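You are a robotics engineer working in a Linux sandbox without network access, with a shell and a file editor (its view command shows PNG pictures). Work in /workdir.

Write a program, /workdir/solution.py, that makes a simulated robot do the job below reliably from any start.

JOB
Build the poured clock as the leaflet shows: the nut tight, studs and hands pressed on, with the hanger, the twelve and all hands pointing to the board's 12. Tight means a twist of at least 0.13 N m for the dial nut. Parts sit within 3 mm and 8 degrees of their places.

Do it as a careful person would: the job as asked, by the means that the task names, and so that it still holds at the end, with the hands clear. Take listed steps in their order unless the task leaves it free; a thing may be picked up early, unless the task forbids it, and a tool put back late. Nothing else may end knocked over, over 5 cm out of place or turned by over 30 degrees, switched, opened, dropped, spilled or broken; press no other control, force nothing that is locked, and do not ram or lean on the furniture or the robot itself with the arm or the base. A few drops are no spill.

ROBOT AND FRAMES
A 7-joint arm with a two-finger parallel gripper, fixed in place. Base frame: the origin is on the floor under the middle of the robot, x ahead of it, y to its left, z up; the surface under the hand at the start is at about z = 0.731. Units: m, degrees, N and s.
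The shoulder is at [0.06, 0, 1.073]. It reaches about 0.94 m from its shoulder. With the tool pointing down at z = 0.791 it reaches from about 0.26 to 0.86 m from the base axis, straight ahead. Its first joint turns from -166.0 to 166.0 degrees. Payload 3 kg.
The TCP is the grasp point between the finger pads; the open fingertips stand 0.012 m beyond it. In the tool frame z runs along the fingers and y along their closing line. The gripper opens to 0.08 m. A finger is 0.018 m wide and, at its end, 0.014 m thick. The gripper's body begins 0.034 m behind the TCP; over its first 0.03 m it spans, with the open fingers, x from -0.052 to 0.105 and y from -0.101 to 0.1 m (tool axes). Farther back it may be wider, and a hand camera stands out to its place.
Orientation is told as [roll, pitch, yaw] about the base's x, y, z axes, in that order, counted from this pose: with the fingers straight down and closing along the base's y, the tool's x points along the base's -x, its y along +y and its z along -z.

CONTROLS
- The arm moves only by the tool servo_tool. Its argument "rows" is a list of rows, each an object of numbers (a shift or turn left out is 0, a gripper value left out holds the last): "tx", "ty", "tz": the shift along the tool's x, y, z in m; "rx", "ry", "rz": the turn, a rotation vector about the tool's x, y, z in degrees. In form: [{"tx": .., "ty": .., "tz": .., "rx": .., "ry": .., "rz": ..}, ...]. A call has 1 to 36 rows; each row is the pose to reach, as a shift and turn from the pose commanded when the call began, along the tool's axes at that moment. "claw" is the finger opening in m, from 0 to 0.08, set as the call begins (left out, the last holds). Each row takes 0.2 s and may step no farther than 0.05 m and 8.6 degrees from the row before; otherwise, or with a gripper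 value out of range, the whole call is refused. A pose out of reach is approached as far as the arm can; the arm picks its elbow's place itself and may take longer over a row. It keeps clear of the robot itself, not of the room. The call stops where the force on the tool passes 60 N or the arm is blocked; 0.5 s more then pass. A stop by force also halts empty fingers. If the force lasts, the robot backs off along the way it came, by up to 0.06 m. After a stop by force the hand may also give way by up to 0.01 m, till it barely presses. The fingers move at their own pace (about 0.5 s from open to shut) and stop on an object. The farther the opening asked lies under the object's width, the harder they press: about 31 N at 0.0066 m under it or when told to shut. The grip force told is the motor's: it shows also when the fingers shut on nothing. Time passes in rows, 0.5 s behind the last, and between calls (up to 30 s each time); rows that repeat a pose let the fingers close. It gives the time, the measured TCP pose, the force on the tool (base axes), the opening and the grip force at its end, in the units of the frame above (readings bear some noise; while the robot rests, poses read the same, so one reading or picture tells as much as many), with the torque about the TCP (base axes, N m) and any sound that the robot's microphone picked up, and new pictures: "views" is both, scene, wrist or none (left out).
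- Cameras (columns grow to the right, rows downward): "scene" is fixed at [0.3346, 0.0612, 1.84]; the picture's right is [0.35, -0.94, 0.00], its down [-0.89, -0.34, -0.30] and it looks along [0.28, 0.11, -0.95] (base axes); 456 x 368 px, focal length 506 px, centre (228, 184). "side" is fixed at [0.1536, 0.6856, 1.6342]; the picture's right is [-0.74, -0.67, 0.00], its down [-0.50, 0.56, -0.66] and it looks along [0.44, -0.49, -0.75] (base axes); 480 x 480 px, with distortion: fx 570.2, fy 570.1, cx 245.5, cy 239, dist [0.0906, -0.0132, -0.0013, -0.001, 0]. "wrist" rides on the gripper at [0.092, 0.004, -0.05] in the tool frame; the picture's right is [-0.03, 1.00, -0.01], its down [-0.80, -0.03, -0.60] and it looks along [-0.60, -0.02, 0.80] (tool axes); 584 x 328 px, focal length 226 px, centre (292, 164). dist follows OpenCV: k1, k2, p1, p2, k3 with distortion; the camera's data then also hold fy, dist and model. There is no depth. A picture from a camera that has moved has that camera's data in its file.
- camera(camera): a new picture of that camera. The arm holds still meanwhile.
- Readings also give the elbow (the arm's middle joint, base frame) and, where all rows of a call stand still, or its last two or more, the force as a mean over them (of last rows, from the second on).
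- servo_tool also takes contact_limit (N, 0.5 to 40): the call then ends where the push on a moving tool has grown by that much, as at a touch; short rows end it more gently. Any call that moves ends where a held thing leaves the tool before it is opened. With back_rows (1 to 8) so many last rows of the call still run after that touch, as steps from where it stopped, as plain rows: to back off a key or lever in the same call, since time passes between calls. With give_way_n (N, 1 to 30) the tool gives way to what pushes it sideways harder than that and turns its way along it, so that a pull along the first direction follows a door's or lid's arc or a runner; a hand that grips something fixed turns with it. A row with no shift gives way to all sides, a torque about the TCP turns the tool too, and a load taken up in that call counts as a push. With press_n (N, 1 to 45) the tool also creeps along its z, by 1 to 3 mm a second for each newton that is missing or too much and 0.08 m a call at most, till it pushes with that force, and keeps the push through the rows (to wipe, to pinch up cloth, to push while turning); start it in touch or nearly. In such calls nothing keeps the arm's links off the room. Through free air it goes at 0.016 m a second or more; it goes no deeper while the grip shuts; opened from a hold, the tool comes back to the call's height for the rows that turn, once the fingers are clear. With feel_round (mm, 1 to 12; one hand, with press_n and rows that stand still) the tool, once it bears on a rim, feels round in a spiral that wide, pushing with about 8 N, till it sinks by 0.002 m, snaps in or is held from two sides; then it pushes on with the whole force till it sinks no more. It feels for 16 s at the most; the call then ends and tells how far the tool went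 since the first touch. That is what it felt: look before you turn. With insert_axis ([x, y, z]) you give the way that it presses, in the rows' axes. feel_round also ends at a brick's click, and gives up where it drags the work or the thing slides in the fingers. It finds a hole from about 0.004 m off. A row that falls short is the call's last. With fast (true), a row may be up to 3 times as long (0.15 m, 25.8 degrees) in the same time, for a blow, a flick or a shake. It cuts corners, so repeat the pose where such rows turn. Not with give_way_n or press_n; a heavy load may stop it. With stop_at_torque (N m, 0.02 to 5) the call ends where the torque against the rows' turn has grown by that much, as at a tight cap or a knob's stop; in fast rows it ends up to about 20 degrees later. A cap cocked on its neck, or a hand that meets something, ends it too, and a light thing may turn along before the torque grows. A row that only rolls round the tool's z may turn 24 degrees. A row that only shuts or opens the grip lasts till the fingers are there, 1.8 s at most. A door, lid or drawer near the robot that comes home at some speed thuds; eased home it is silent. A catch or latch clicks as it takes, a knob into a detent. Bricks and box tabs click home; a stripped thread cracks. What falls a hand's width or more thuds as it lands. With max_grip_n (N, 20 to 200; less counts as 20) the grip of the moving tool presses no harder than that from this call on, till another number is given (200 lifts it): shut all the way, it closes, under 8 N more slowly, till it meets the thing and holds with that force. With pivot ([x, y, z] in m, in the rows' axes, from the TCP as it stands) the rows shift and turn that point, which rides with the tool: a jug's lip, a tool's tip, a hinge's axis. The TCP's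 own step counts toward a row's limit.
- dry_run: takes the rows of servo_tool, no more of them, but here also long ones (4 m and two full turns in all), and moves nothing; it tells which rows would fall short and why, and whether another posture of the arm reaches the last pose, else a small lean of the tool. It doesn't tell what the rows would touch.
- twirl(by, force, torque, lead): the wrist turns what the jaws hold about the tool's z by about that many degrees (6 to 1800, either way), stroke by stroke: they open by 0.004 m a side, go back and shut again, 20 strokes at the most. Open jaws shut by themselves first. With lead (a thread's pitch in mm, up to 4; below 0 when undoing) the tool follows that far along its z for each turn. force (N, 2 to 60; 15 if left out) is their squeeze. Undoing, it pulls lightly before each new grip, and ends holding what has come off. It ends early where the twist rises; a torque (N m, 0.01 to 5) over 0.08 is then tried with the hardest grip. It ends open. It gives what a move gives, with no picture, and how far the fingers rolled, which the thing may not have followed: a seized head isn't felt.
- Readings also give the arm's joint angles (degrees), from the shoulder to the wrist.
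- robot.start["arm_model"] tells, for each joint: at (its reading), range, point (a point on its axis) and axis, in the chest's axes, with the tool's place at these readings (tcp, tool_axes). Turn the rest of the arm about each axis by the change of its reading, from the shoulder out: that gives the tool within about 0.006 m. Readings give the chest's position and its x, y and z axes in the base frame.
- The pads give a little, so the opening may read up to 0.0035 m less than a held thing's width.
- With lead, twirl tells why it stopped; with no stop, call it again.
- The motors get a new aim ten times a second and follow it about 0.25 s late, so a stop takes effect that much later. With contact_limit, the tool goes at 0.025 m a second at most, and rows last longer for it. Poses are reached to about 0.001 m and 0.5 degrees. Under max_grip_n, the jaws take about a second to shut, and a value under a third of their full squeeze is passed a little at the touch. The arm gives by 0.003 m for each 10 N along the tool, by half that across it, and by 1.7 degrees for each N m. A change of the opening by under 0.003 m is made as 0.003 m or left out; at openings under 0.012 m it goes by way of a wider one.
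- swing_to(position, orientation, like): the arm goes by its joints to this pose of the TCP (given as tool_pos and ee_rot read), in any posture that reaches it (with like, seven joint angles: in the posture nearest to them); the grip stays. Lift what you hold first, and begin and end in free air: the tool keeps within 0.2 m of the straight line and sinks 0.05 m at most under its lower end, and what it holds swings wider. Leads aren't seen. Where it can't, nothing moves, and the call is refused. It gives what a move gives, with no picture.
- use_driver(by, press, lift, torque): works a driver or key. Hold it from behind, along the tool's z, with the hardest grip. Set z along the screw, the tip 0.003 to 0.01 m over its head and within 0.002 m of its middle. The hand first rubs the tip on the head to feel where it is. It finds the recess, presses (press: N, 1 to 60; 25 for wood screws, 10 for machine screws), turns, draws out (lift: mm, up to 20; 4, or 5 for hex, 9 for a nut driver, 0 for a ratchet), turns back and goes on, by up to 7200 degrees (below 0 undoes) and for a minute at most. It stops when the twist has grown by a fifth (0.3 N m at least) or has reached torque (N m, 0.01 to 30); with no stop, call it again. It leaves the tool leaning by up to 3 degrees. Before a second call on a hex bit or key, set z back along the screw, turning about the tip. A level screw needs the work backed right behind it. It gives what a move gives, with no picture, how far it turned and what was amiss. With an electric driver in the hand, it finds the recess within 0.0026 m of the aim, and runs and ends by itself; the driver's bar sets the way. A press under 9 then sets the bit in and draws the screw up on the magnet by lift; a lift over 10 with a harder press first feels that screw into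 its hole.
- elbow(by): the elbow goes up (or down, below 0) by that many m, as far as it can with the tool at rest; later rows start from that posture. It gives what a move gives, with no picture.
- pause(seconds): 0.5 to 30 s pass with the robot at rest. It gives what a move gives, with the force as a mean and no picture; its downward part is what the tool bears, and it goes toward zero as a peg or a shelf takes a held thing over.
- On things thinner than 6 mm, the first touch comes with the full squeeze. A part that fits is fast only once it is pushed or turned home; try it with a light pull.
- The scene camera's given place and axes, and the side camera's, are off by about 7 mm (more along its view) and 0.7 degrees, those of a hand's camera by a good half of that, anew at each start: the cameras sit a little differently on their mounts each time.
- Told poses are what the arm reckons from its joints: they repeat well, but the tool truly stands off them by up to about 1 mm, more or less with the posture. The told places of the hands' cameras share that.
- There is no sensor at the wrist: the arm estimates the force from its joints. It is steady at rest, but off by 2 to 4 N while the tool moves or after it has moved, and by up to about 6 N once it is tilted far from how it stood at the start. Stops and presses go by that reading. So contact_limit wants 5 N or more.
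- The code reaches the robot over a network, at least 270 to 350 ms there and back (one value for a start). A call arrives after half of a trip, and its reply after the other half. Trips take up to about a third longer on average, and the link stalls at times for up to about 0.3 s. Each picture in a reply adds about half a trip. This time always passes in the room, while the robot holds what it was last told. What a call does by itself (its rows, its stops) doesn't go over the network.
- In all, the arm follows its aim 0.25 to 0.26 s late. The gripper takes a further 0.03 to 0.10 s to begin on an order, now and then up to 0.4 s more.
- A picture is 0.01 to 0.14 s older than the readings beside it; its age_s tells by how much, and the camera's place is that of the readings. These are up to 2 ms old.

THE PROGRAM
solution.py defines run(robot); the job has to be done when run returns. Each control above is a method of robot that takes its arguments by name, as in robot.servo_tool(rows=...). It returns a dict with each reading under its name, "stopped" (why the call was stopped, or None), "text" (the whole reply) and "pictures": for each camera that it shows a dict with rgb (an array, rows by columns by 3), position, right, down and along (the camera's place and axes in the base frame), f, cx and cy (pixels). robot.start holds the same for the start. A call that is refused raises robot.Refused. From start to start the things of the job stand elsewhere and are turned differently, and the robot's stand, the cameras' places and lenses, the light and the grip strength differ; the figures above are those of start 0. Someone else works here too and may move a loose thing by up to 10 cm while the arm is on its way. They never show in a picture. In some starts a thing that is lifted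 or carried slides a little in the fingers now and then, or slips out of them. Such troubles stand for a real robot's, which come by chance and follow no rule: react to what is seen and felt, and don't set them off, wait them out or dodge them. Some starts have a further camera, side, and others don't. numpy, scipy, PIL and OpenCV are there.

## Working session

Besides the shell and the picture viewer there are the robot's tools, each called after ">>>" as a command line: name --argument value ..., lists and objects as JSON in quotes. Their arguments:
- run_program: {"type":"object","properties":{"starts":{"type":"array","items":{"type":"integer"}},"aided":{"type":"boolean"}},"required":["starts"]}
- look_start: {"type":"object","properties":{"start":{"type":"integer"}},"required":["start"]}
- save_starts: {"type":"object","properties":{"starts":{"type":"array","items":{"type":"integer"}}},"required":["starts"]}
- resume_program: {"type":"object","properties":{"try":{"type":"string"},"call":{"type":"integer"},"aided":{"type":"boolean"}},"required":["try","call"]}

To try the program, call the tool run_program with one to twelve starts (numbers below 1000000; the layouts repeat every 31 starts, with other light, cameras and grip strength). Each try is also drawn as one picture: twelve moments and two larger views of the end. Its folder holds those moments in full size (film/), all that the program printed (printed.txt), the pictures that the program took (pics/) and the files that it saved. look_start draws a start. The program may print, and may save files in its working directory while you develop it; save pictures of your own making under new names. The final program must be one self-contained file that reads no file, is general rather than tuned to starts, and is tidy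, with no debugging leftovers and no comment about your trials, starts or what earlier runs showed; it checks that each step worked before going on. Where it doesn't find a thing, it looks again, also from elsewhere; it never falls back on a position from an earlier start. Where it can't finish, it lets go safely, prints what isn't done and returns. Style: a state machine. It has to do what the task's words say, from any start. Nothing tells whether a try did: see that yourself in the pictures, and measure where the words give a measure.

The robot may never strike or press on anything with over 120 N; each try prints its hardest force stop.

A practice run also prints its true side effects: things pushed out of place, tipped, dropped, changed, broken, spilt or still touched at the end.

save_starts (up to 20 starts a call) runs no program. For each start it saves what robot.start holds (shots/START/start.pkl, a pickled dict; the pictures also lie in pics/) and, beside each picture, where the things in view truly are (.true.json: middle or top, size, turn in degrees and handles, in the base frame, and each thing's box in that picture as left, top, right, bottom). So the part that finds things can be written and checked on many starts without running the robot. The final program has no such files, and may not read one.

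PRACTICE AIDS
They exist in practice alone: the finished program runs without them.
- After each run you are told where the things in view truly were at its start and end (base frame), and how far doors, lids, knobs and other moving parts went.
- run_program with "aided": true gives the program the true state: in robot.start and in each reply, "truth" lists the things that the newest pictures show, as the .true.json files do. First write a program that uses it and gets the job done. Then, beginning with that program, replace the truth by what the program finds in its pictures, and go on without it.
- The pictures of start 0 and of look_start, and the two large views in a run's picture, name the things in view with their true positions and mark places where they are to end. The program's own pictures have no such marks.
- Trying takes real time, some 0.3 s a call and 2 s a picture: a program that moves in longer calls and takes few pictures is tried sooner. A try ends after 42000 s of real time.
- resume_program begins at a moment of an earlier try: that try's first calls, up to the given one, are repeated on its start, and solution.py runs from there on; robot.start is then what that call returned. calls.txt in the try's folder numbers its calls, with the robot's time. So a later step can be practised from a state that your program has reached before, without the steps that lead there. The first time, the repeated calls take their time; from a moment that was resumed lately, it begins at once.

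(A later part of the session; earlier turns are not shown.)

>>> run_program --starts '[124,125,127,128,129,130,131,132,133,134,135,136]'

```text
start 124: the program ran to its end; ended at 1016 s after 553 calls; force stops 0; side effects: none; picture: runs/085_start124/film.png
truly, at the start (base frame, m): clock hanger middle [0.712, 0.405, 0.764], turned -60.0 degrees; rubber washer middle [0.623, 0.353, 0.763], turned -60.0 degrees; poured clock face middle [0.87, 0.022, 0.801], turned -56.0 degrees; brass washer middle [0.593, 0.401, 0.762], turned -64.0 degrees; dial nut middle [0.56, 0.317, 0.761], turned 118.0 degrees; hour stud middle [0.691, 0.019, 0.76], turned -50.0 degrees; hour stud middle [0.713, -0.019, 0.76], turned -127.0 degrees; hour stud middle [0.735, -0.058, 0.76], turned 94.0 degrees; hour stud middle [0.758, -0.096, 0.76], turned 160.0 degrees; hour hand middle [0.493, 0.41, 0.762], turned 126.0 degrees; minute hand middle [0.614, 0.482, 0.762], turned -59.0 degrees; second hand middle [0.524, 0.504, 0.764], turned -60.0 degrees
truly, at the end (base frame, m): clock hanger middle [0.732, 0.241, 0.802], turned -59.0 degrees; rubber washer middle [0.716, 0.231, 0.811], turned -76.0 degrees; poured clock face middle [0.717, 0.231, 0.815], turned -60.0 degrees; brass washer middle [0.716, 0.231, 0.819], turned -66.0 degrees; dial nut middle [0.716, 0.231, 0.823], turned -173.0 degrees; hour stud middle [0.775, 0.264, 0.821], turned -49.0 degrees; hour stud middle [0.75, 0.173, 0.821], turned -126.0 degrees; hour stud middle [0.658, 0.198, 0.821], turned 93.0 degrees; hour stud middle [0.683, 0.289, 0.821], turned 160.0 degrees; hour hand middle [0.728, 0.238, 0.831], turned -60.0 degrees; minute hand middle [0.739, 0.245, 0.837],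 turned -60.0 degrees; second hand middle [0.741, 0.245, 0.845], turned -60.0 degrees; clock movement middle [0.716, 0.231, 0.82], turned -60.0 degrees; clock work board middle [0.699, 0.221, 0.772], turned -60.0 degrees; clock leaflet middle [0.924, 0.352, 0.864], turned -60.0 degrees
hanger: fitted
rubber washer: fitted
face: fitted
brass washer: fitted
dial nut: fitted
stud at 12: fitted
stud at 6: fitted
stud at 3: fitted
stud at 9: fitted
hour hand: fitted
minute hand: fitted
second hand: fitted
The clock is built.

start 125: the program ran to its end; ended at 801 s after 463 calls; force stops 0; side effects: none; picture: runs/085_start125/film.png
truly, at the start (base frame, m): clock hanger middle [0.76, -0.047, 0.759], turned -60.0 degrees; rubber washer middle [0.655, -0.045, 0.757], turned -91.0 degrees; poured clock face middle [0.697, -0.453, 0.796], turned 92.0 degrees; brass washer middle [0.656, 0.012, 0.757], turned -89.0 degrees; dial nut middle [0.583, -0.044, 0.755], turned 104.0 degrees; hour stud middle [0.539, -0.37, 0.755], turned -24.0 degrees; hour stud middle [0.538, -0.415, 0.755], turned -160.0 degrees; hour stud middle [0.538, -0.46, 0.755], turned 129.0 degrees; hour stud middle [0.537, -0.505, 0.755], turned 180.0 degrees; hour hand middle [0.573, 0.075, 0.757], turned 107.0 degrees; minute hand middle [0.712, 0.069, 0.757], turned -91.0 degrees; second hand middle [0.648, 0.137, 0.758], turned -91.0 degrees; clock movement middle [0.671, -0.199, 0.814], turned -91.0 degrees; clock work board middle [0.652, -0.199, 0.767], turned -91.0 degrees
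truly, at the end (base frame, m): clock hanger middle [0.689, -0.201, 0.797], turned -89.0 degrees; rubber washer middle [0.67, -0.201, 0.807], turned -107.0 degrees; poured clock face middle [0.67, -0.201, 0.811], turned -91.0 degrees; brass washer middle [0.67, -0.201, 0.814], turned -93.0 degrees; dial nut middle [0.671, -0.2, 0.818], turned -12.0 degrees; hour stud middle [0.738, -0.202, 0.816], turned -25.0 degrees; hour stud middle [0.669, -0.269, 0.816], turned -165.0 degrees; hour stud middle [0.602, -0.199, 0.816], turned 128.0 degrees; hour stud middle [0.672, -0.133, 0.816], turned -177.0 degrees; hour hand middle [0.684, -0.2, 0.826], turned -90.0 degrees; minute hand middle [0.698, -0.201, 0.833], turned -91.0 degrees; second hand middle [0.699, -0.201, 0.841], turned -91.0 degrees; clock movement middle [0.671, -0.2, 0.815], turned -91.0 degrees; clock work board middle [0.651, -0.2, 0.767], turned -91.0 degrees; clock leaflet middle [0.914, -0.188, 0.858], turned -91.0 degrees
hanger: fitted
rubber washer: fitted
face: fitted
brass washer: fitted
dial nut: fitted
stud at 12: fitted
stud at 6: fitted
stud at 3: fitted
stud at 9: fitted
hour hand: fitted
minute hand: fitted
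second hand: fitted
The clock is built.

start 127: the program ran to its end; ended at 833 s after 487 calls; force stops 0; side effects: none; picture: runs/085_start127/film.png
truly, at the start (base frame, m): clock hanger middle [0.788, 0.085, 0.757], turned -79.0 degrees; rubber washer middle [0.685, 0.065, 0.756], turned -79.0 degrees; poured clock face middle [0.815, -0.333, 0.795], turned 96.0 degrees; brass washer middle [0.676, 0.121, 0.755], turned -107.0 degrees; dial nut middle [0.615, 0.052, 0.754], turned -90.0 degrees; hour stud middle [0.64, -0.276, 0.753], turned -173.0 degrees; hour stud middle [0.648, -0.32, 0.753], turned 51.0 degrees; hour stud middle [0.657, -0.364, 0.753], turned -103.0 degrees; hour stud middle [0.666, -0.408, 0.753], turned -113.0 degrees; hour hand middle [0.578, 0.162, 0.755], turned 122.0 degrees; minute hand middle [0.718, 0.188, 0.755], turned -79.0 degrees; second hand middle [0.641, 0.241, 0.757], turned -79.0 degrees
truly, at the end (base frame, m): poured clock face middle [0.735, -0.081, 0.809], turned -78.0 degrees; brass washer middle [0.735, -0.082, 0.812], turned -114.0 degrees; dial nut middle [0.734, -0.082, 0.816], turned -2.0 degrees; hour stud middle [0.801, -0.067, 0.814], turned -172.0 degrees; hour stud middle [0.749, -0.148, 0.814], turned 51.0 degrees; hour stud middle [0.668, -0.096, 0.814], turned -103.0 degrees; hour stud middle [0.72, -0.015, 0.814], turned -113.0 degrees; hour hand middle [0.747, -0.079, 0.824], turned -78.0 degrees; minute hand middle [0.761, -0.077, 0.831], turned -79.0 degrees; second hand middle [0.762, -0.077, 0.839], turned -80.0 degrees; clock work board middle [0.715, -0.086, 0.765], turned -79.0 degrees; clock leaflet middle [0.97, -0.036, 0.856], turned -79.0 degrees
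hanger: fitted
rubber washer: fitted
face, grip face: a move was out of reach in row 3 (row 3: joint 6 at its end (1 is at the shoulder); short by 0.006 m and 0.0 degrees)
face: fitted
brass washer: fitted
dial nut: fitted
stud at 12: fitted
stud at 6: fitted
stud at 3: fitted
stud at 9: fitted
hour hand: fitted
minute hand: fitted
second hand: fitted
The clock is built.

start 128: the program ran to its end; ended at 929 s after 514 calls; force stops 0; side effects: none; picture: runs/085_start128/film.png
truly, at the start (base frame, m): clock hanger middle [0.77, 0.266, 0.764], turned -59.0 degrees; rubber washer middle [0.679, 0.211, 0.762], turned -59.0 degrees; poured clock face middle [0.934, -0.127, 0.802], turned -95.0 degrees; brass washer middle [0.65, 0.261, 0.762], turned 119.0 degrees; dial nut middle [0.617, 0.171, 0.76], turned 134.0 degrees; hour stud middle [0.755, -0.131, 0.76], turned -140.0 degrees; hour hand middle [0.549, 0.27, 0.762], turned -55.0 degrees; minute hand middle [0.667, 0.34, 0.762], turned -59.0 degrees; second hand middle [0.574, 0.364, 0.764], turned -59.0 degrees
truly, at the end (base frame, m): clock hanger middle [0.792, 0.099, 0.803], turned -55.0 degrees; rubber washer middle [0.777, 0.088, 0.812], turned -74.0 degrees; poured clock face middle [0.777, 0.088, 0.817], turned -58.0 degrees; brass washer middle [0.776, 0.088, 0.82], turned 116.0 degrees; dial nut middle [0.777, 0.088, 0.824], turned -86.0 degrees; hour stud middle [0.836, 0.124, 0.822], turned -138.0 degrees; hour stud middle [0.813, 0.029, 0.822], turned 15.0 degrees; hour stud middle [0.718, 0.052, 0.822], turned -75.0 degrees; hour stud middle [0.741, 0.147, 0.822], turned 90.0 degrees; hour hand middle [0.789, 0.095, 0.832], turned -58.0 degrees; minute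 hand middle [0.801, 0.101, 0.839], turned -60.0 degrees; second hand middle [0.802, 0.103, 0.847], turned -59.0 degrees; clock movement middle [0.777, 0.088, 0.821], turned -59.0 degrees; clock work board middle [0.76, 0.077, 0.772], turned -59.0 degrees; clock leaflet middle [1.001, 0.207, 0.863], turned -59.0 degrees
hanger: fitted
rubber washer: fitted
face: fitted
brass washer: fitted
dial nut: fitted
stud at 12: fitted
stud at 6: fitted
stud at 3: fitted
stud at 9: fitted
hour hand: fitted
minute hand: fitted
second hand: fitted
The clock is built.

start 129: the program ran to its end; ended at 965 s after 506 calls; force stops 0; side effects: none; picture: runs/085_start129/film.png
truly, at the start (base frame, m): clock hanger middle [0.787, 0.11, 0.76], turned -79.0 degrees; rubber washer middle [0.68, 0.089, 0.758], turned -79.0 degrees; poured clock face middle [0.817, -0.32, 0.799], turned -71.0 degrees; brass washer middle [0.668, 0.148, 0.758], turned 96.0 degrees; dial nut middle [0.607, 0.073, 0.756], turned -68.0 degrees; hour stud middle [0.633, -0.266, 0.756], turned -115.0 degrees; hour stud middle [0.642, -0.312, 0.756], turned -69.0 degrees; hour stud middle [0.651, -0.358, 0.756], turned 145.0 degrees; hour stud middle [0.66, -0.404, 0.756], turned -127.0 degrees; hour hand middle [0.57, 0.185, 0.758], turned 88.0 degrees; minute hand middle [0.714, 0.217, 0.758], turned -79.0 degrees; second hand middle [0.634, 0.273, 0.76], turned -79.0 degrees
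truly, at the end (base frame, m): poured clock face middle [0.73, -0.064, 0.814], turned -80.0 degrees; brass washer middle [0.73, -0.064, 0.818], turned 85.0 degrees; dial nut middle [0.73, -0.064, 0.822], turned -18.0 degrees; hour stud middle [0.8, -0.052, 0.82], turned -112.0 degrees; hour stud middle [0.742, -0.134, 0.82], turned -69.0 degrees; hour stud middle [0.661, -0.076, 0.82], turned 135.0 degrees; hour stud middle [0.719, 0.006, 0.82], turned -130.0 degrees; hour hand middle [0.744, -0.061, 0.83], turned -79.0 degrees; minute hand middle [0.757, -0.059, 0.837], turned -79.0 degrees; second hand middle [0.759, -0.058, 0.845], turned -78.0 degrees; clock work board middle [0.71, -0.068, 0.768], turned -79.0 degrees; clock leaflet middle [0.982, -0.029, 0.858], turned -79.0 degrees
hanger: fitted
rubber washer: fitted
face: fitted
brass washer: fitted
dial nut: fitted
stud at 12: fitted
stud at 6: fitted
stud at 3: fitted
stud at 9: fitted
hour hand, carry: a move was stopped in row 18: the held thing left the tool; the commanded pose is now the measured one
hour hand, grip: the fingers met something on their way down
hour hand: fitted
minute hand: fitted
second hand: fitted
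The clock is built.

start 130: the program ran to its end; ended at 939 s after 516 calls; force stops 0; side effects: none; picture: runs/085_start130/film.png
truly, at the start (base frame, m): clock hanger middle [0.712, 0.541, 0.761], turned -50.0 degrees; rubber washer middle [0.63, 0.474, 0.759], turned -50.0 degrees; poured clock face middle [0.929, 0.178, 0.799], turned -61.0 degrees; brass washer middle [0.592, 0.517, 0.759], turned -54.0 degrees; dial nut middle [0.573, 0.428, 0.757], turned -55.0 degrees; hour stud middle [0.754, 0.148, 0.757], turned 65.0 degrees; hour stud middle [0.783, 0.112, 0.757], turned -122.0 degrees; hour stud middle [0.812, 0.077, 0.757], turned -118.0 degrees; hour stud middle [0.841, 0.042, 0.757], turned -9.0 degrees; hour hand middle [0.491, 0.508, 0.759], turned 115.0 degrees; minute hand middle [0.599, 0.599, 0.759], turned -37.0 degrees; second hand middle [0.496, 0.615, 0.761], turned -32.0 degrees; clock movement middle [0.744, 0.366, 0.817], turned -50.0 degrees
truly, at the end (base frame, m): clock hanger middle [0.76, 0.377, 0.8], turned -54.0 degrees; rubber washer middle [0.745, 0.366, 0.809], turned -61.0 degrees; poured clock face middle [0.745, 0.366, 0.813], turned -52.0 degrees; brass washer middle [0.745, 0.365, 0.817], turned -60.0 degrees; dial nut middle [0.745, 0.366, 0.821], turned -153.0 degrees; hour stud middle [0.8, 0.408, 0.819], turned -152.0 degrees; hour stud middle [0.787, 0.311, 0.819], turned -122.0 degrees; hour stud middle [0.691, 0.324, 0.819], turned -118.0 degrees; hour stud middle [0.703, 0.42, 0.819], turned -9.0 degrees; hour hand middle [0.755, 0.375, 0.829], turned -50.0 degrees; minute hand middle [0.766, 0.383, 0.836], turned -50.0 degrees; second hand middle [0.767, 0.384, 0.844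], turned -50.0 degrees; clock movement middle [0.745, 0.366, 0.818], turned -50.0 degrees; clock work board middle [0.729, 0.354, 0.769], turned -50.0 degrees; clock leaflet middle [0.931, 0.52, 0.86], turned -50.0 degrees
hanger: fitted
rubber washer: fitted
face: fitted
brass washer: fitted
dial nut: fitted
stud at 12: fitted
stud at 6: fitted
stud at 3: fitted
stud at 9: fitted
hour hand: fitted
minute hand: fitted
second hand: fitted
The clock is built.

start 131: the program ran to its end; ended at 1152 s after 544 calls; force stops 0; side effects: none; picture: runs/085_start131/film.png
truly, at the start (base frame, m): clock hanger middle [0.75, 0.093, 0.766], turned -82.0 degrees; rubber washer middle [0.65, 0.079, 0.764], turned -82.0 degrees; poured clock face middle [0.752, -0.316, 0.802], turned 85.0 degrees; brass washer middle [0.642, 0.134, 0.764], turned -96.0 degrees; dial nut middle [0.582, 0.069, 0.762], turned 89.0 degrees; hour stud middle [0.588, -0.249, 0.762], turned 18.0 degrees; hour stud middle [0.595, -0.293, 0.762], turned 162.0 degrees; hour stud middle [0.601, -0.336, 0.762], turned -83.0 degrees; hour stud middle [0.607, -0.379, 0.762], turned 108.0 degrees; hour hand middle [0.559, 0.181, 0.764], turned -78.0 degrees; minute hand middle [0.688, 0.197, 0.764], turned -82.0 degrees; second hand middle [0.616, 0.253, 0.765], turned -82.0 degrees; clock movement middle [0.689, -0.066, 0.819], turned -82.0 degrees
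truly, at the end (base frame, m): poured clock face middle [0.691, -0.067, 0.816], turned -81.0 degrees; dial nut middle [0.69, -0.066, 0.823], turned 32.0 degrees; hour stud middle [0.756, -0.056, 0.821], turned 18.0 degrees; hour stud middle [0.701, -0.132, 0.821], turned 159.0 degrees; hour stud middle [0.625, -0.077, 0.821], turned -88.0 degrees; hour stud middle [0.68, -0.001, 0.821], turned 110.0 degrees; hour hand middle [0.703, -0.064, 0.83], turned -82.0 degrees; minute hand middle [0.716, -0.062, 0.837], turned -82.0 degrees; second hand middle [0.718, -0.063, 0.845], turned -82.0 degrees; clock work board middle [0.671, -0.069, 0.773], turned -82.0 degrees; clock leaflet middle [0.93, -0.024, 0.866], turned -82.0 degrees
hanger: fitted
rubber washer: fitted
face: fitted
brass washer: fitted
dial nut: fitted
stud at 12: fitted
stud at 6: fitted
stud at 3: fitted
stud at 9: fitted
hour hand: fitted
minute hand: fitted
second hand, carry: a move was stopped in row 9: the held thing left the tool; the commanded pose is now the measured one
second hand, lay out: the jaws did not close on it
second hand: fitted
The clock is built.

start 132: the program ran to its end; ended at 873 s after 492 calls; force stops 0; side effects: none; picture: runs/085_start132/film.png
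truly, at the start (base frame, m): clock hanger middle [0.696, 0.453, 0.764], turned -49.0 degrees; rubber washer middle [0.618, 0.384, 0.763], turned -49.0 degrees; poured clock face middle [0.924, 0.104, 0.801], turned -50.0 degrees; brass washer middle [0.579, 0.428, 0.762], turned -28.0 degrees; dial nut middle [0.564, 0.336, 0.761], turned 141.0 degrees; hour stud middle [0.748, 0.069, 0.76], turned -98.0 degrees; hour stud middle [0.778, 0.036, 0.76], turned -83.0 degrees; hour stud middle [0.807, 0.002, 0.76], turned 117.0 degrees; hour stud middle [0.837, -0.032, 0.76], turned -126.0 degrees; hour hand middle [0.483, 0.412, 0.762], turned -60.0 degrees; minute hand middle [0.583, 0.503, 0.762], turned 121.0 degrees; second hand middle [0.491, 0.514, 0.764], turned -49.0 degrees
truly, at the end (base frame, m): clock hanger middle [0.747, 0.294, 0.802], turned -49.0 degrees; rubber washer middle [0.733, 0.282, 0.811], turned -64.0 degrees; poured clock face middle [0.733, 0.282, 0.815], turned -46.0 degrees; brass washer middle [0.733, 0.282, 0.819], turned -29.0 degrees; dial nut middle [0.733, 0.282, 0.823], turned -141.0 degrees; hour stud middle [0.782, 0.329, 0.821], turned -99.0 degrees; hour stud middle [0.78, 0.233, 0.821], turned -82.0 degrees; hour stud middle [0.685, 0.235, 0.821], turned 117.0 degrees; hour stud middle [0.686, 0.33, 0.821], turned -127.0 degrees; hour hand middle [0.743, 0.291, 0.83], turned -48.0 degrees; minute hand middle [0.753, 0.3, 0.837], turned -49.0 degrees; second hand middle [0.754, 0.301, 0.845], turned -49.0 degrees; clock movement middle [0.733, 0.282, 0.819], turned -49.0 degrees; clock work board middle [0.718, 0.27, 0.772], turned -49.0 degrees; clock leaflet middle [0.913, 0.441, 0.864], turned -49.0 degrees
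hanger: fitted
rubber washer: fitted
face: fitted
brass washer: fitted
dial nut: fitted
stud at 12: fitted
stud at 6: fitted
stud at 3: fitted
stud at 9: fitted
hour hand: fitted
minute hand: fitted
second hand: fitted
The clock is built.

start 133: the program ran to its end; ended at 883 s after 506 calls; force stops 0; side effects: none; picture: runs/085_start133/film.png
truly, at the start (base frame, m): clock hanger middle [0.791, -0.014, 0.773], turned -86.0 degrees; rubber washer middle [0.686, -0.02, 0.771], turned -86.0 degrees; poured clock face middle [0.762, -0.429, 0.81], turned -103.0 degrees; brass washer middle [0.682, 0.037, 0.771], turned -92.0 degrees; dial nut middle [0.616, -0.025, 0.769], turned 105.0 degrees; hour stud middle [0.597, -0.353, 0.769], turned 18.0 degrees; hour stud middle [0.599, -0.398, 0.769], turned 179.0 degrees; hour stud middle [0.602, -0.443, 0.769], turned 19.0 degrees; hour stud middle [0.605, -0.488, 0.769], turned 42.0 degrees; hour hand middle [0.596, 0.093, 0.771], turned 111.0 degrees; minute hand middle [0.735, 0.098, 0.771], turned -86.0 degrees; second hand middle [0.665, 0.161, 0.773], turned -86.0 degrees
truly, at the end (base frame, m): clock hanger middle [0.733, -0.173, 0.811], turned -89.0 degrees; rubber washer middle [0.715, -0.174, 0.821], turned -103.0 degrees; poured clock face middle [0.715, -0.173, 0.825], turned -87.0 degrees; brass washer middle [0.715, -0.174, 0.828], turned -100.0 degrees; dial nut middle [0.715, -0.173, 0.832], turned -65.0 degrees; hour stud middle [0.783, -0.17, 0.83], turned 21.0 degrees; hour stud middle [0.719, -0.242, 0.83], turned 179.0 degrees; hour stud middle [0.647, -0.177, 0.83], turned 20.0 degrees; hour stud middle [0.711, -0.105, 0.83], turned 45.0 degrees; hour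 hand middle [0.728, -0.172, 0.84], turned -87.0 degrees; minute hand middle [0.742, -0.171, 0.847], turned -85.0 degrees; second hand middle [0.744, -0.171, 0.855], turned -86.0 degrees; clock movement middle [0.715, -0.173, 0.829], turned -86.0 degrees; clock work board middle [0.696, -0.174, 0.781], turned -86.0 degrees; clock leaflet middle [0.955, -0.157, 0.872], turned -86.0 degrees
hanger: fitted
rubber washer: fitted
face: fitted
brass washer: fitted
dial nut: fitted
stud at 12: fitted
stud at 6: fitted
stud at 3: fitted
stud at 9: fitted
hour hand: fitted
minute hand: fitted
second hand: fitted
The clock is built.

start 134: the program ran to its end; ended at 905 s after 508 calls; force stops 0; side effects: none; picture: runs/085_start134/film.png
truly, at the start (base frame, m): clock hanger middle [0.692, 0.551, 0.757], turned -51.0 degrees; rubber washer middle [0.612, 0.486, 0.755], turned -51.0 degrees; poured clock face middle [0.905, 0.203, 0.794], turned 135.0 degrees; brass washer middle [0.578, 0.53, 0.755], turned -54.0 degrees; dial nut middle [0.557, 0.441, 0.753], turned 119.0 degrees; hour hand middle [0.48, 0.522, 0.755], turned -22.0 degrees; minute hand middle [0.583, 0.608, 0.755], turned -51.0 degrees; second hand middle [0.492, 0.619, 0.756], turned -51.0 degrees
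truly, at the end (base frame, m): clock hanger middle [0.737, 0.392, 0.795], turned -52.0 degrees; rubber washer middle [0.723, 0.382, 0.804], turned -69.0 degrees; poured clock face middle [0.723, 0.382, 0.808], turned -50.0 degrees; brass washer middle [0.723, 0.381, 0.811], turned -57.0 degrees; dial nut middle [0.723, 0.381, 0.815], turned 38.0 degrees; hour stud middle [0.775, 0.425, 0.813], turned -173.0 degrees; hour stud middle [0.766, 0.33, 0.813], turned -146.0 degrees; hour stud middle [0.671, 0.339, 0.813], turned -125.0 degrees; hour stud middle [0.68, 0.433, 0.813], turned 67.0 degrees; hour hand middle [0.733, 0.39, 0.823], turned -51.0 degrees; minute hand middle [0.743, 0.398, 0.83], turned -51.0 degrees; second hand middle [0.745, 0.399, 0.838], turned -51.0 degrees; clock movement middle [0.723, 0.381, 0.812], turned -51.0 degrees; clock work board middle [0.708, 0.369, 0.764], turned -51.0 degrees; clock leaflet middle [0.909, 0.532, 0.856], turned -51.0 degrees
hanger: fitted
rubber washer: fitted
face: fitted
brass washer: fitted
dial nut: fitted
stud at 12: fitted
stud at 6: fitted
stud at 3: fitted
stud at 9: fitted
hour hand: fitted
minute hand: fitted
second hand: fitted
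The clock is built.

start 135: the program ran to its end; ended at 967 s after 527 calls; force stops 0; side effects: none; picture: runs/085_start135/film.png
truly, at the start (base frame, m): clock hanger middle [0.15, 0.771, 0.76], turned -3.0 degrees; rubber washer middle [0.144, 0.664, 0.758], turned -3.0 degrees; poured clock face middle [0.568, 0.683, 0.798], turned 166.0 degrees; brass washer middle [0.085, 0.668, 0.758], turned 161.0 degrees; dial nut middle [0.14, 0.592, 0.756], turned -178.0 degrees; hour stud middle [0.471, 0.531, 0.756], turned -83.0 degrees; hour stud middle [0.517, 0.528, 0.756], turned -123.0 degrees; hour stud middle [0.563, 0.526, 0.756], turned 26.0 degrees; hour stud middle [0.609, 0.523, 0.756], turned 88.0 degrees; hour hand middle [0.022, 0.589, 0.758], turned -10.0 degrees; minute hand middle [0.026, 0.724, 0.758], turned -176.0 degrees; second hand middle [-0.043, 0.666, 0.76], turned -3.0 degrees
truly, at the end (base frame, m): clock hanger middle [0.303, 0.693, 0.799], turned -3.0 degrees; rubber washer middle [0.301, 0.674, 0.809], turned 7.0 degrees; poured clock face middle [0.301, 0.674, 0.813], turned -5.0 degrees; brass washer middle [0.301, 0.674, 0.817], turned 154.0 degrees; dial nut middle [0.302, 0.674, 0.821], turned 120.0 degrees; hour stud middle [0.308, 0.744, 0.819], turned -83.0 degrees; hour stud middle [0.371, 0.667, 0.819], turned -123.0 degrees; hour stud middle [0.295, 0.605, 0.819], turned 26.0 degrees; hour stud middle [0.232, 0.681, 0.819], turned 89.0 degrees; hour hand middle [0.303, 0.688, 0.829], turned -3.0 degrees; minute hand middle [0.304, 0.702, 0.836], turned -4.0 degrees; second hand middle [0.304, 0.704, 0.844], turned -4.0 degrees; clock movement middle [0.302, 0.674, 0.817], turned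 -3.0 degrees; clock work board middle [0.301, 0.655, 0.768], turned -3.0 degrees; clock leaflet middle [0.337, 0.929, 0.858], turned -3.0 degrees
hanger: fitted
rubber washer: fitted
face: fitted
brass washer: fitted
dial nut: fitted
stud at 12: fitted
stud at 6: fitted
stud at 3: fitted
stud at 9: fitted
hour hand: fitted
minute hand: fitted
second hand: fitted
The clock is built.

start 136: the program ran to its end; ended at 854 s after 481 calls; force stops 0; side effects: none; picture: runs/085_start136/film.png
truly, at the start (base frame, m): clock hanger middle [0.466, 0.729, 0.762], turned -46.0 degrees; rubber washer middle [0.389, 0.655, 0.761], turned -46.0 degrees; poured clock face middle [0.718, 0.385, 0.801], turned -55.0 degrees; brass washer middle [0.348, 0.697, 0.76], turned -44.0 degrees; dial nut middle [0.335, 0.603, 0.759], turned 126.0 degrees; hour stud middle [0.538, 0.336, 0.758], turned 3.0 degrees; hour stud middle [0.57, 0.302, 0.758], turned 131.0 degrees; hour stud middle [0.602, 0.269, 0.758], turned -111.0 degrees; hour stud middle [0.633, 0.236, 0.758], turned 46.0 degrees; hour hand middle [0.241, 0.684, 0.76], turned 120.0 degrees; minute hand middle [0.351, 0.78, 0.76], turned -27.0 degrees; second hand middle [0.252, 0.783, 0.762], turned -46.0 degrees
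truly, at the end (base frame, m): clock hanger middle [0.526, 0.567, 0.802], turned -47.0 degrees; rubber washer middle [0.512, 0.555, 0.811], turned -35.0 degrees; poured clock face middle [0.512, 0.554, 0.815], turned -46.0 degrees; brass washer middle [0.512, 0.554, 0.819], turned -80.0 degrees; dial nut middle [0.512, 0.555, 0.823], turned -75.0 degrees; hour stud middle [0.562, 0.603, 0.821], turned 4.0 degrees; hour stud middle [0.561, 0.504, 0.821], turned 130.0 degrees; hour stud middle [0.462, 0.506, 0.821], turned -110.0 degrees; hour stud middle [0.464, 0.604, 0.821], turned 46.0 degrees; hour hand middle [0.522, 0.564, 0.831], turned -46.0 degrees; minute hand middle [0.532, 0.574, 0.838], turned -46.0 degrees; second hand middle [0.533, 0.575, 0.846], turned -46.0 degrees; clock movement middle [0.512, 0.555, 0.819], turned -46.0 degrees; clock work board middle [0.497, 0.541, 0.77], turned -46.0 degrees; clock leaflet middle [0.705, 0.72, 0.861], turned -46.0 degrees
hanger: fitted
rubber washer: fitted
face: fitted
brass washer: fitted
dial nut: fitted
stud at 12: fitted
stud at 6: fitted
stud at 3: fitted
stud at 9: fitted
hour hand: fitted
minute hand: fitted
second hand: fitted
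The clock is built.
```

View /workdir/runs/085_start131/film.png

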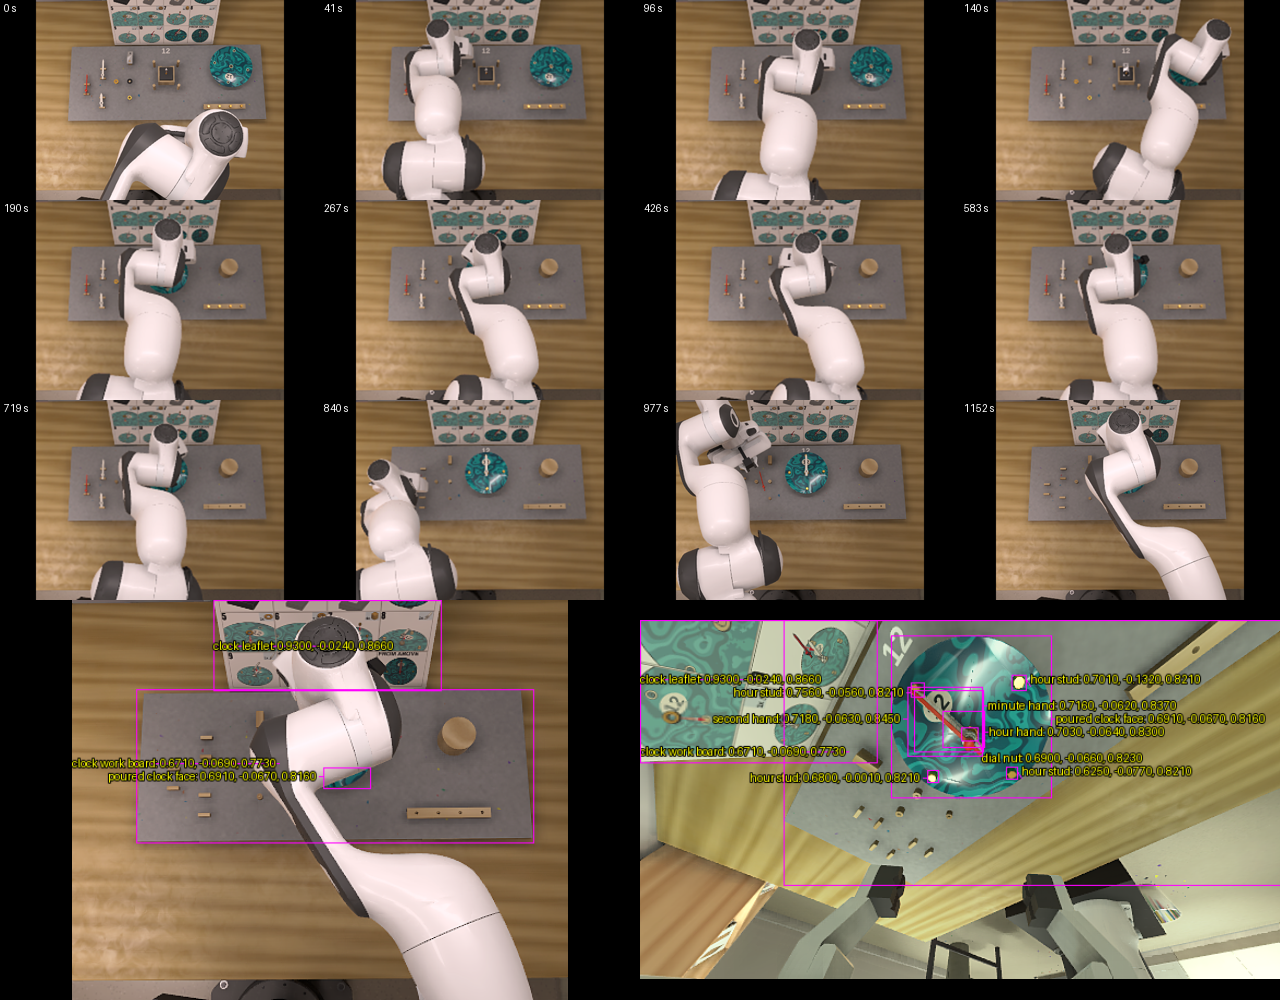

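View /workdir/runs/085_start129/film.png

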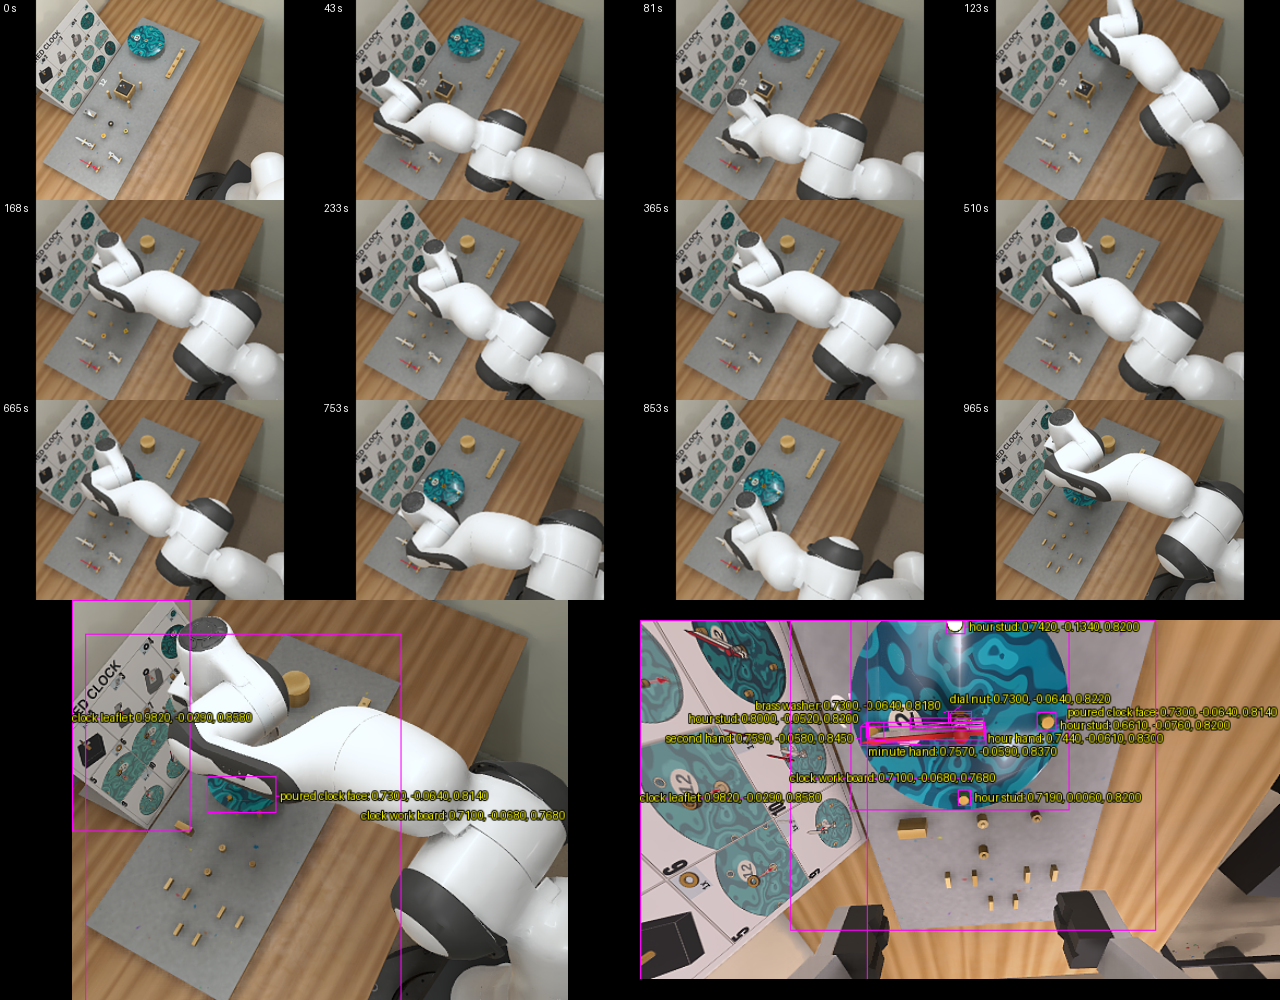

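```bash
cd /workdir; ls runs/085_start127; grep -n -i "reach" runs/085_start127/calls.txt | cut -c1-250; sed -n 60,135p runs/085_start127/calls.txt | cut -c1-200
```

```text
calls.txt
film
film.png
pics
printed.txt
solution.py
60 100.6 s camera
61 105.9 s servo_tool
62 106.9 s servo_tool
63 107.3 s camera
64 111.5 s servo_tool
65 112.6 s servo_tool
66 114.4 s servo_tool
67 117.0 s servo_tool
68 118.0 s servo_tool
69 121.0 s servo_tool
70 121.3 s camera
71 126.2 s servo_tool
72 127.3 s servo_tool
73 129.7 s servo_tool
74 133.1 s servo_tool
75 134.1 s servo_tool
76 137.3 s servo_tool
77 137.6 s camera
78 144.4 s servo_tool
79 146.6 s servo_tool
80 147.6 s servo_tool
81 148.6 s servo_tool
82 149.6 s servo_tool
83 150.8 s servo_tool
84 152.1 s servo_tool
85 152.3 s camera
86 152.8 s camera
87 158.4 s servo_tool
88 158.7 s camera
89 164.9 s servo_tool
90 167.9 s servo_tool
91 169.3 s servo_tool
92 171.1 s servo_tool
93 172.9 s servo_tool
94 177.3 s servo_tool
95 177.6 s camera
96 179.0 s servo_tool
97 180.0 s servo_tool
98 181.1 s servo_tool
99 182.1 s servo_tool
100 184.3 s servo_tool
101 185.5 s servo_tool
102 186.7 s servo_tool
103 187.9 s servo_tool
104 190.1 s servo_tool
105 191.9 s servo_tool
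106 193.1 s servo_tool
107 197.0 s servo_tool
108 197.3 s camera
109 201.7 s servo_tool
110 202.0 s camera
111 208.3 s servo_tool
112 208.7 s camera
113 210.1 s servo_tool
114 210.4 s camera
115 211.9 s servo_tool
116 213.1 s servo_tool
117 214.1 s servo_tool
118 215.2 s servo_tool
119 216.4 s servo_tool
120 217.4 s servo_tool
121 218.6 s servo_tool
122 219.6 s servo_tool
123 221.0 s servo_tool
124 223.9 s servo_tool
125 224.2 s camera
126 225.3 s servo_tool
127 226.3 s servo_tool
128 227.3 s servo_tool
129 230.2 s servo_tool
130 231.4 s servo_tool
131 233.0 s servo_tool
132 234.0 s servo_tool
133 234.3 s camera
134 238.7 s servo_tool
135 239.0 s camera
```

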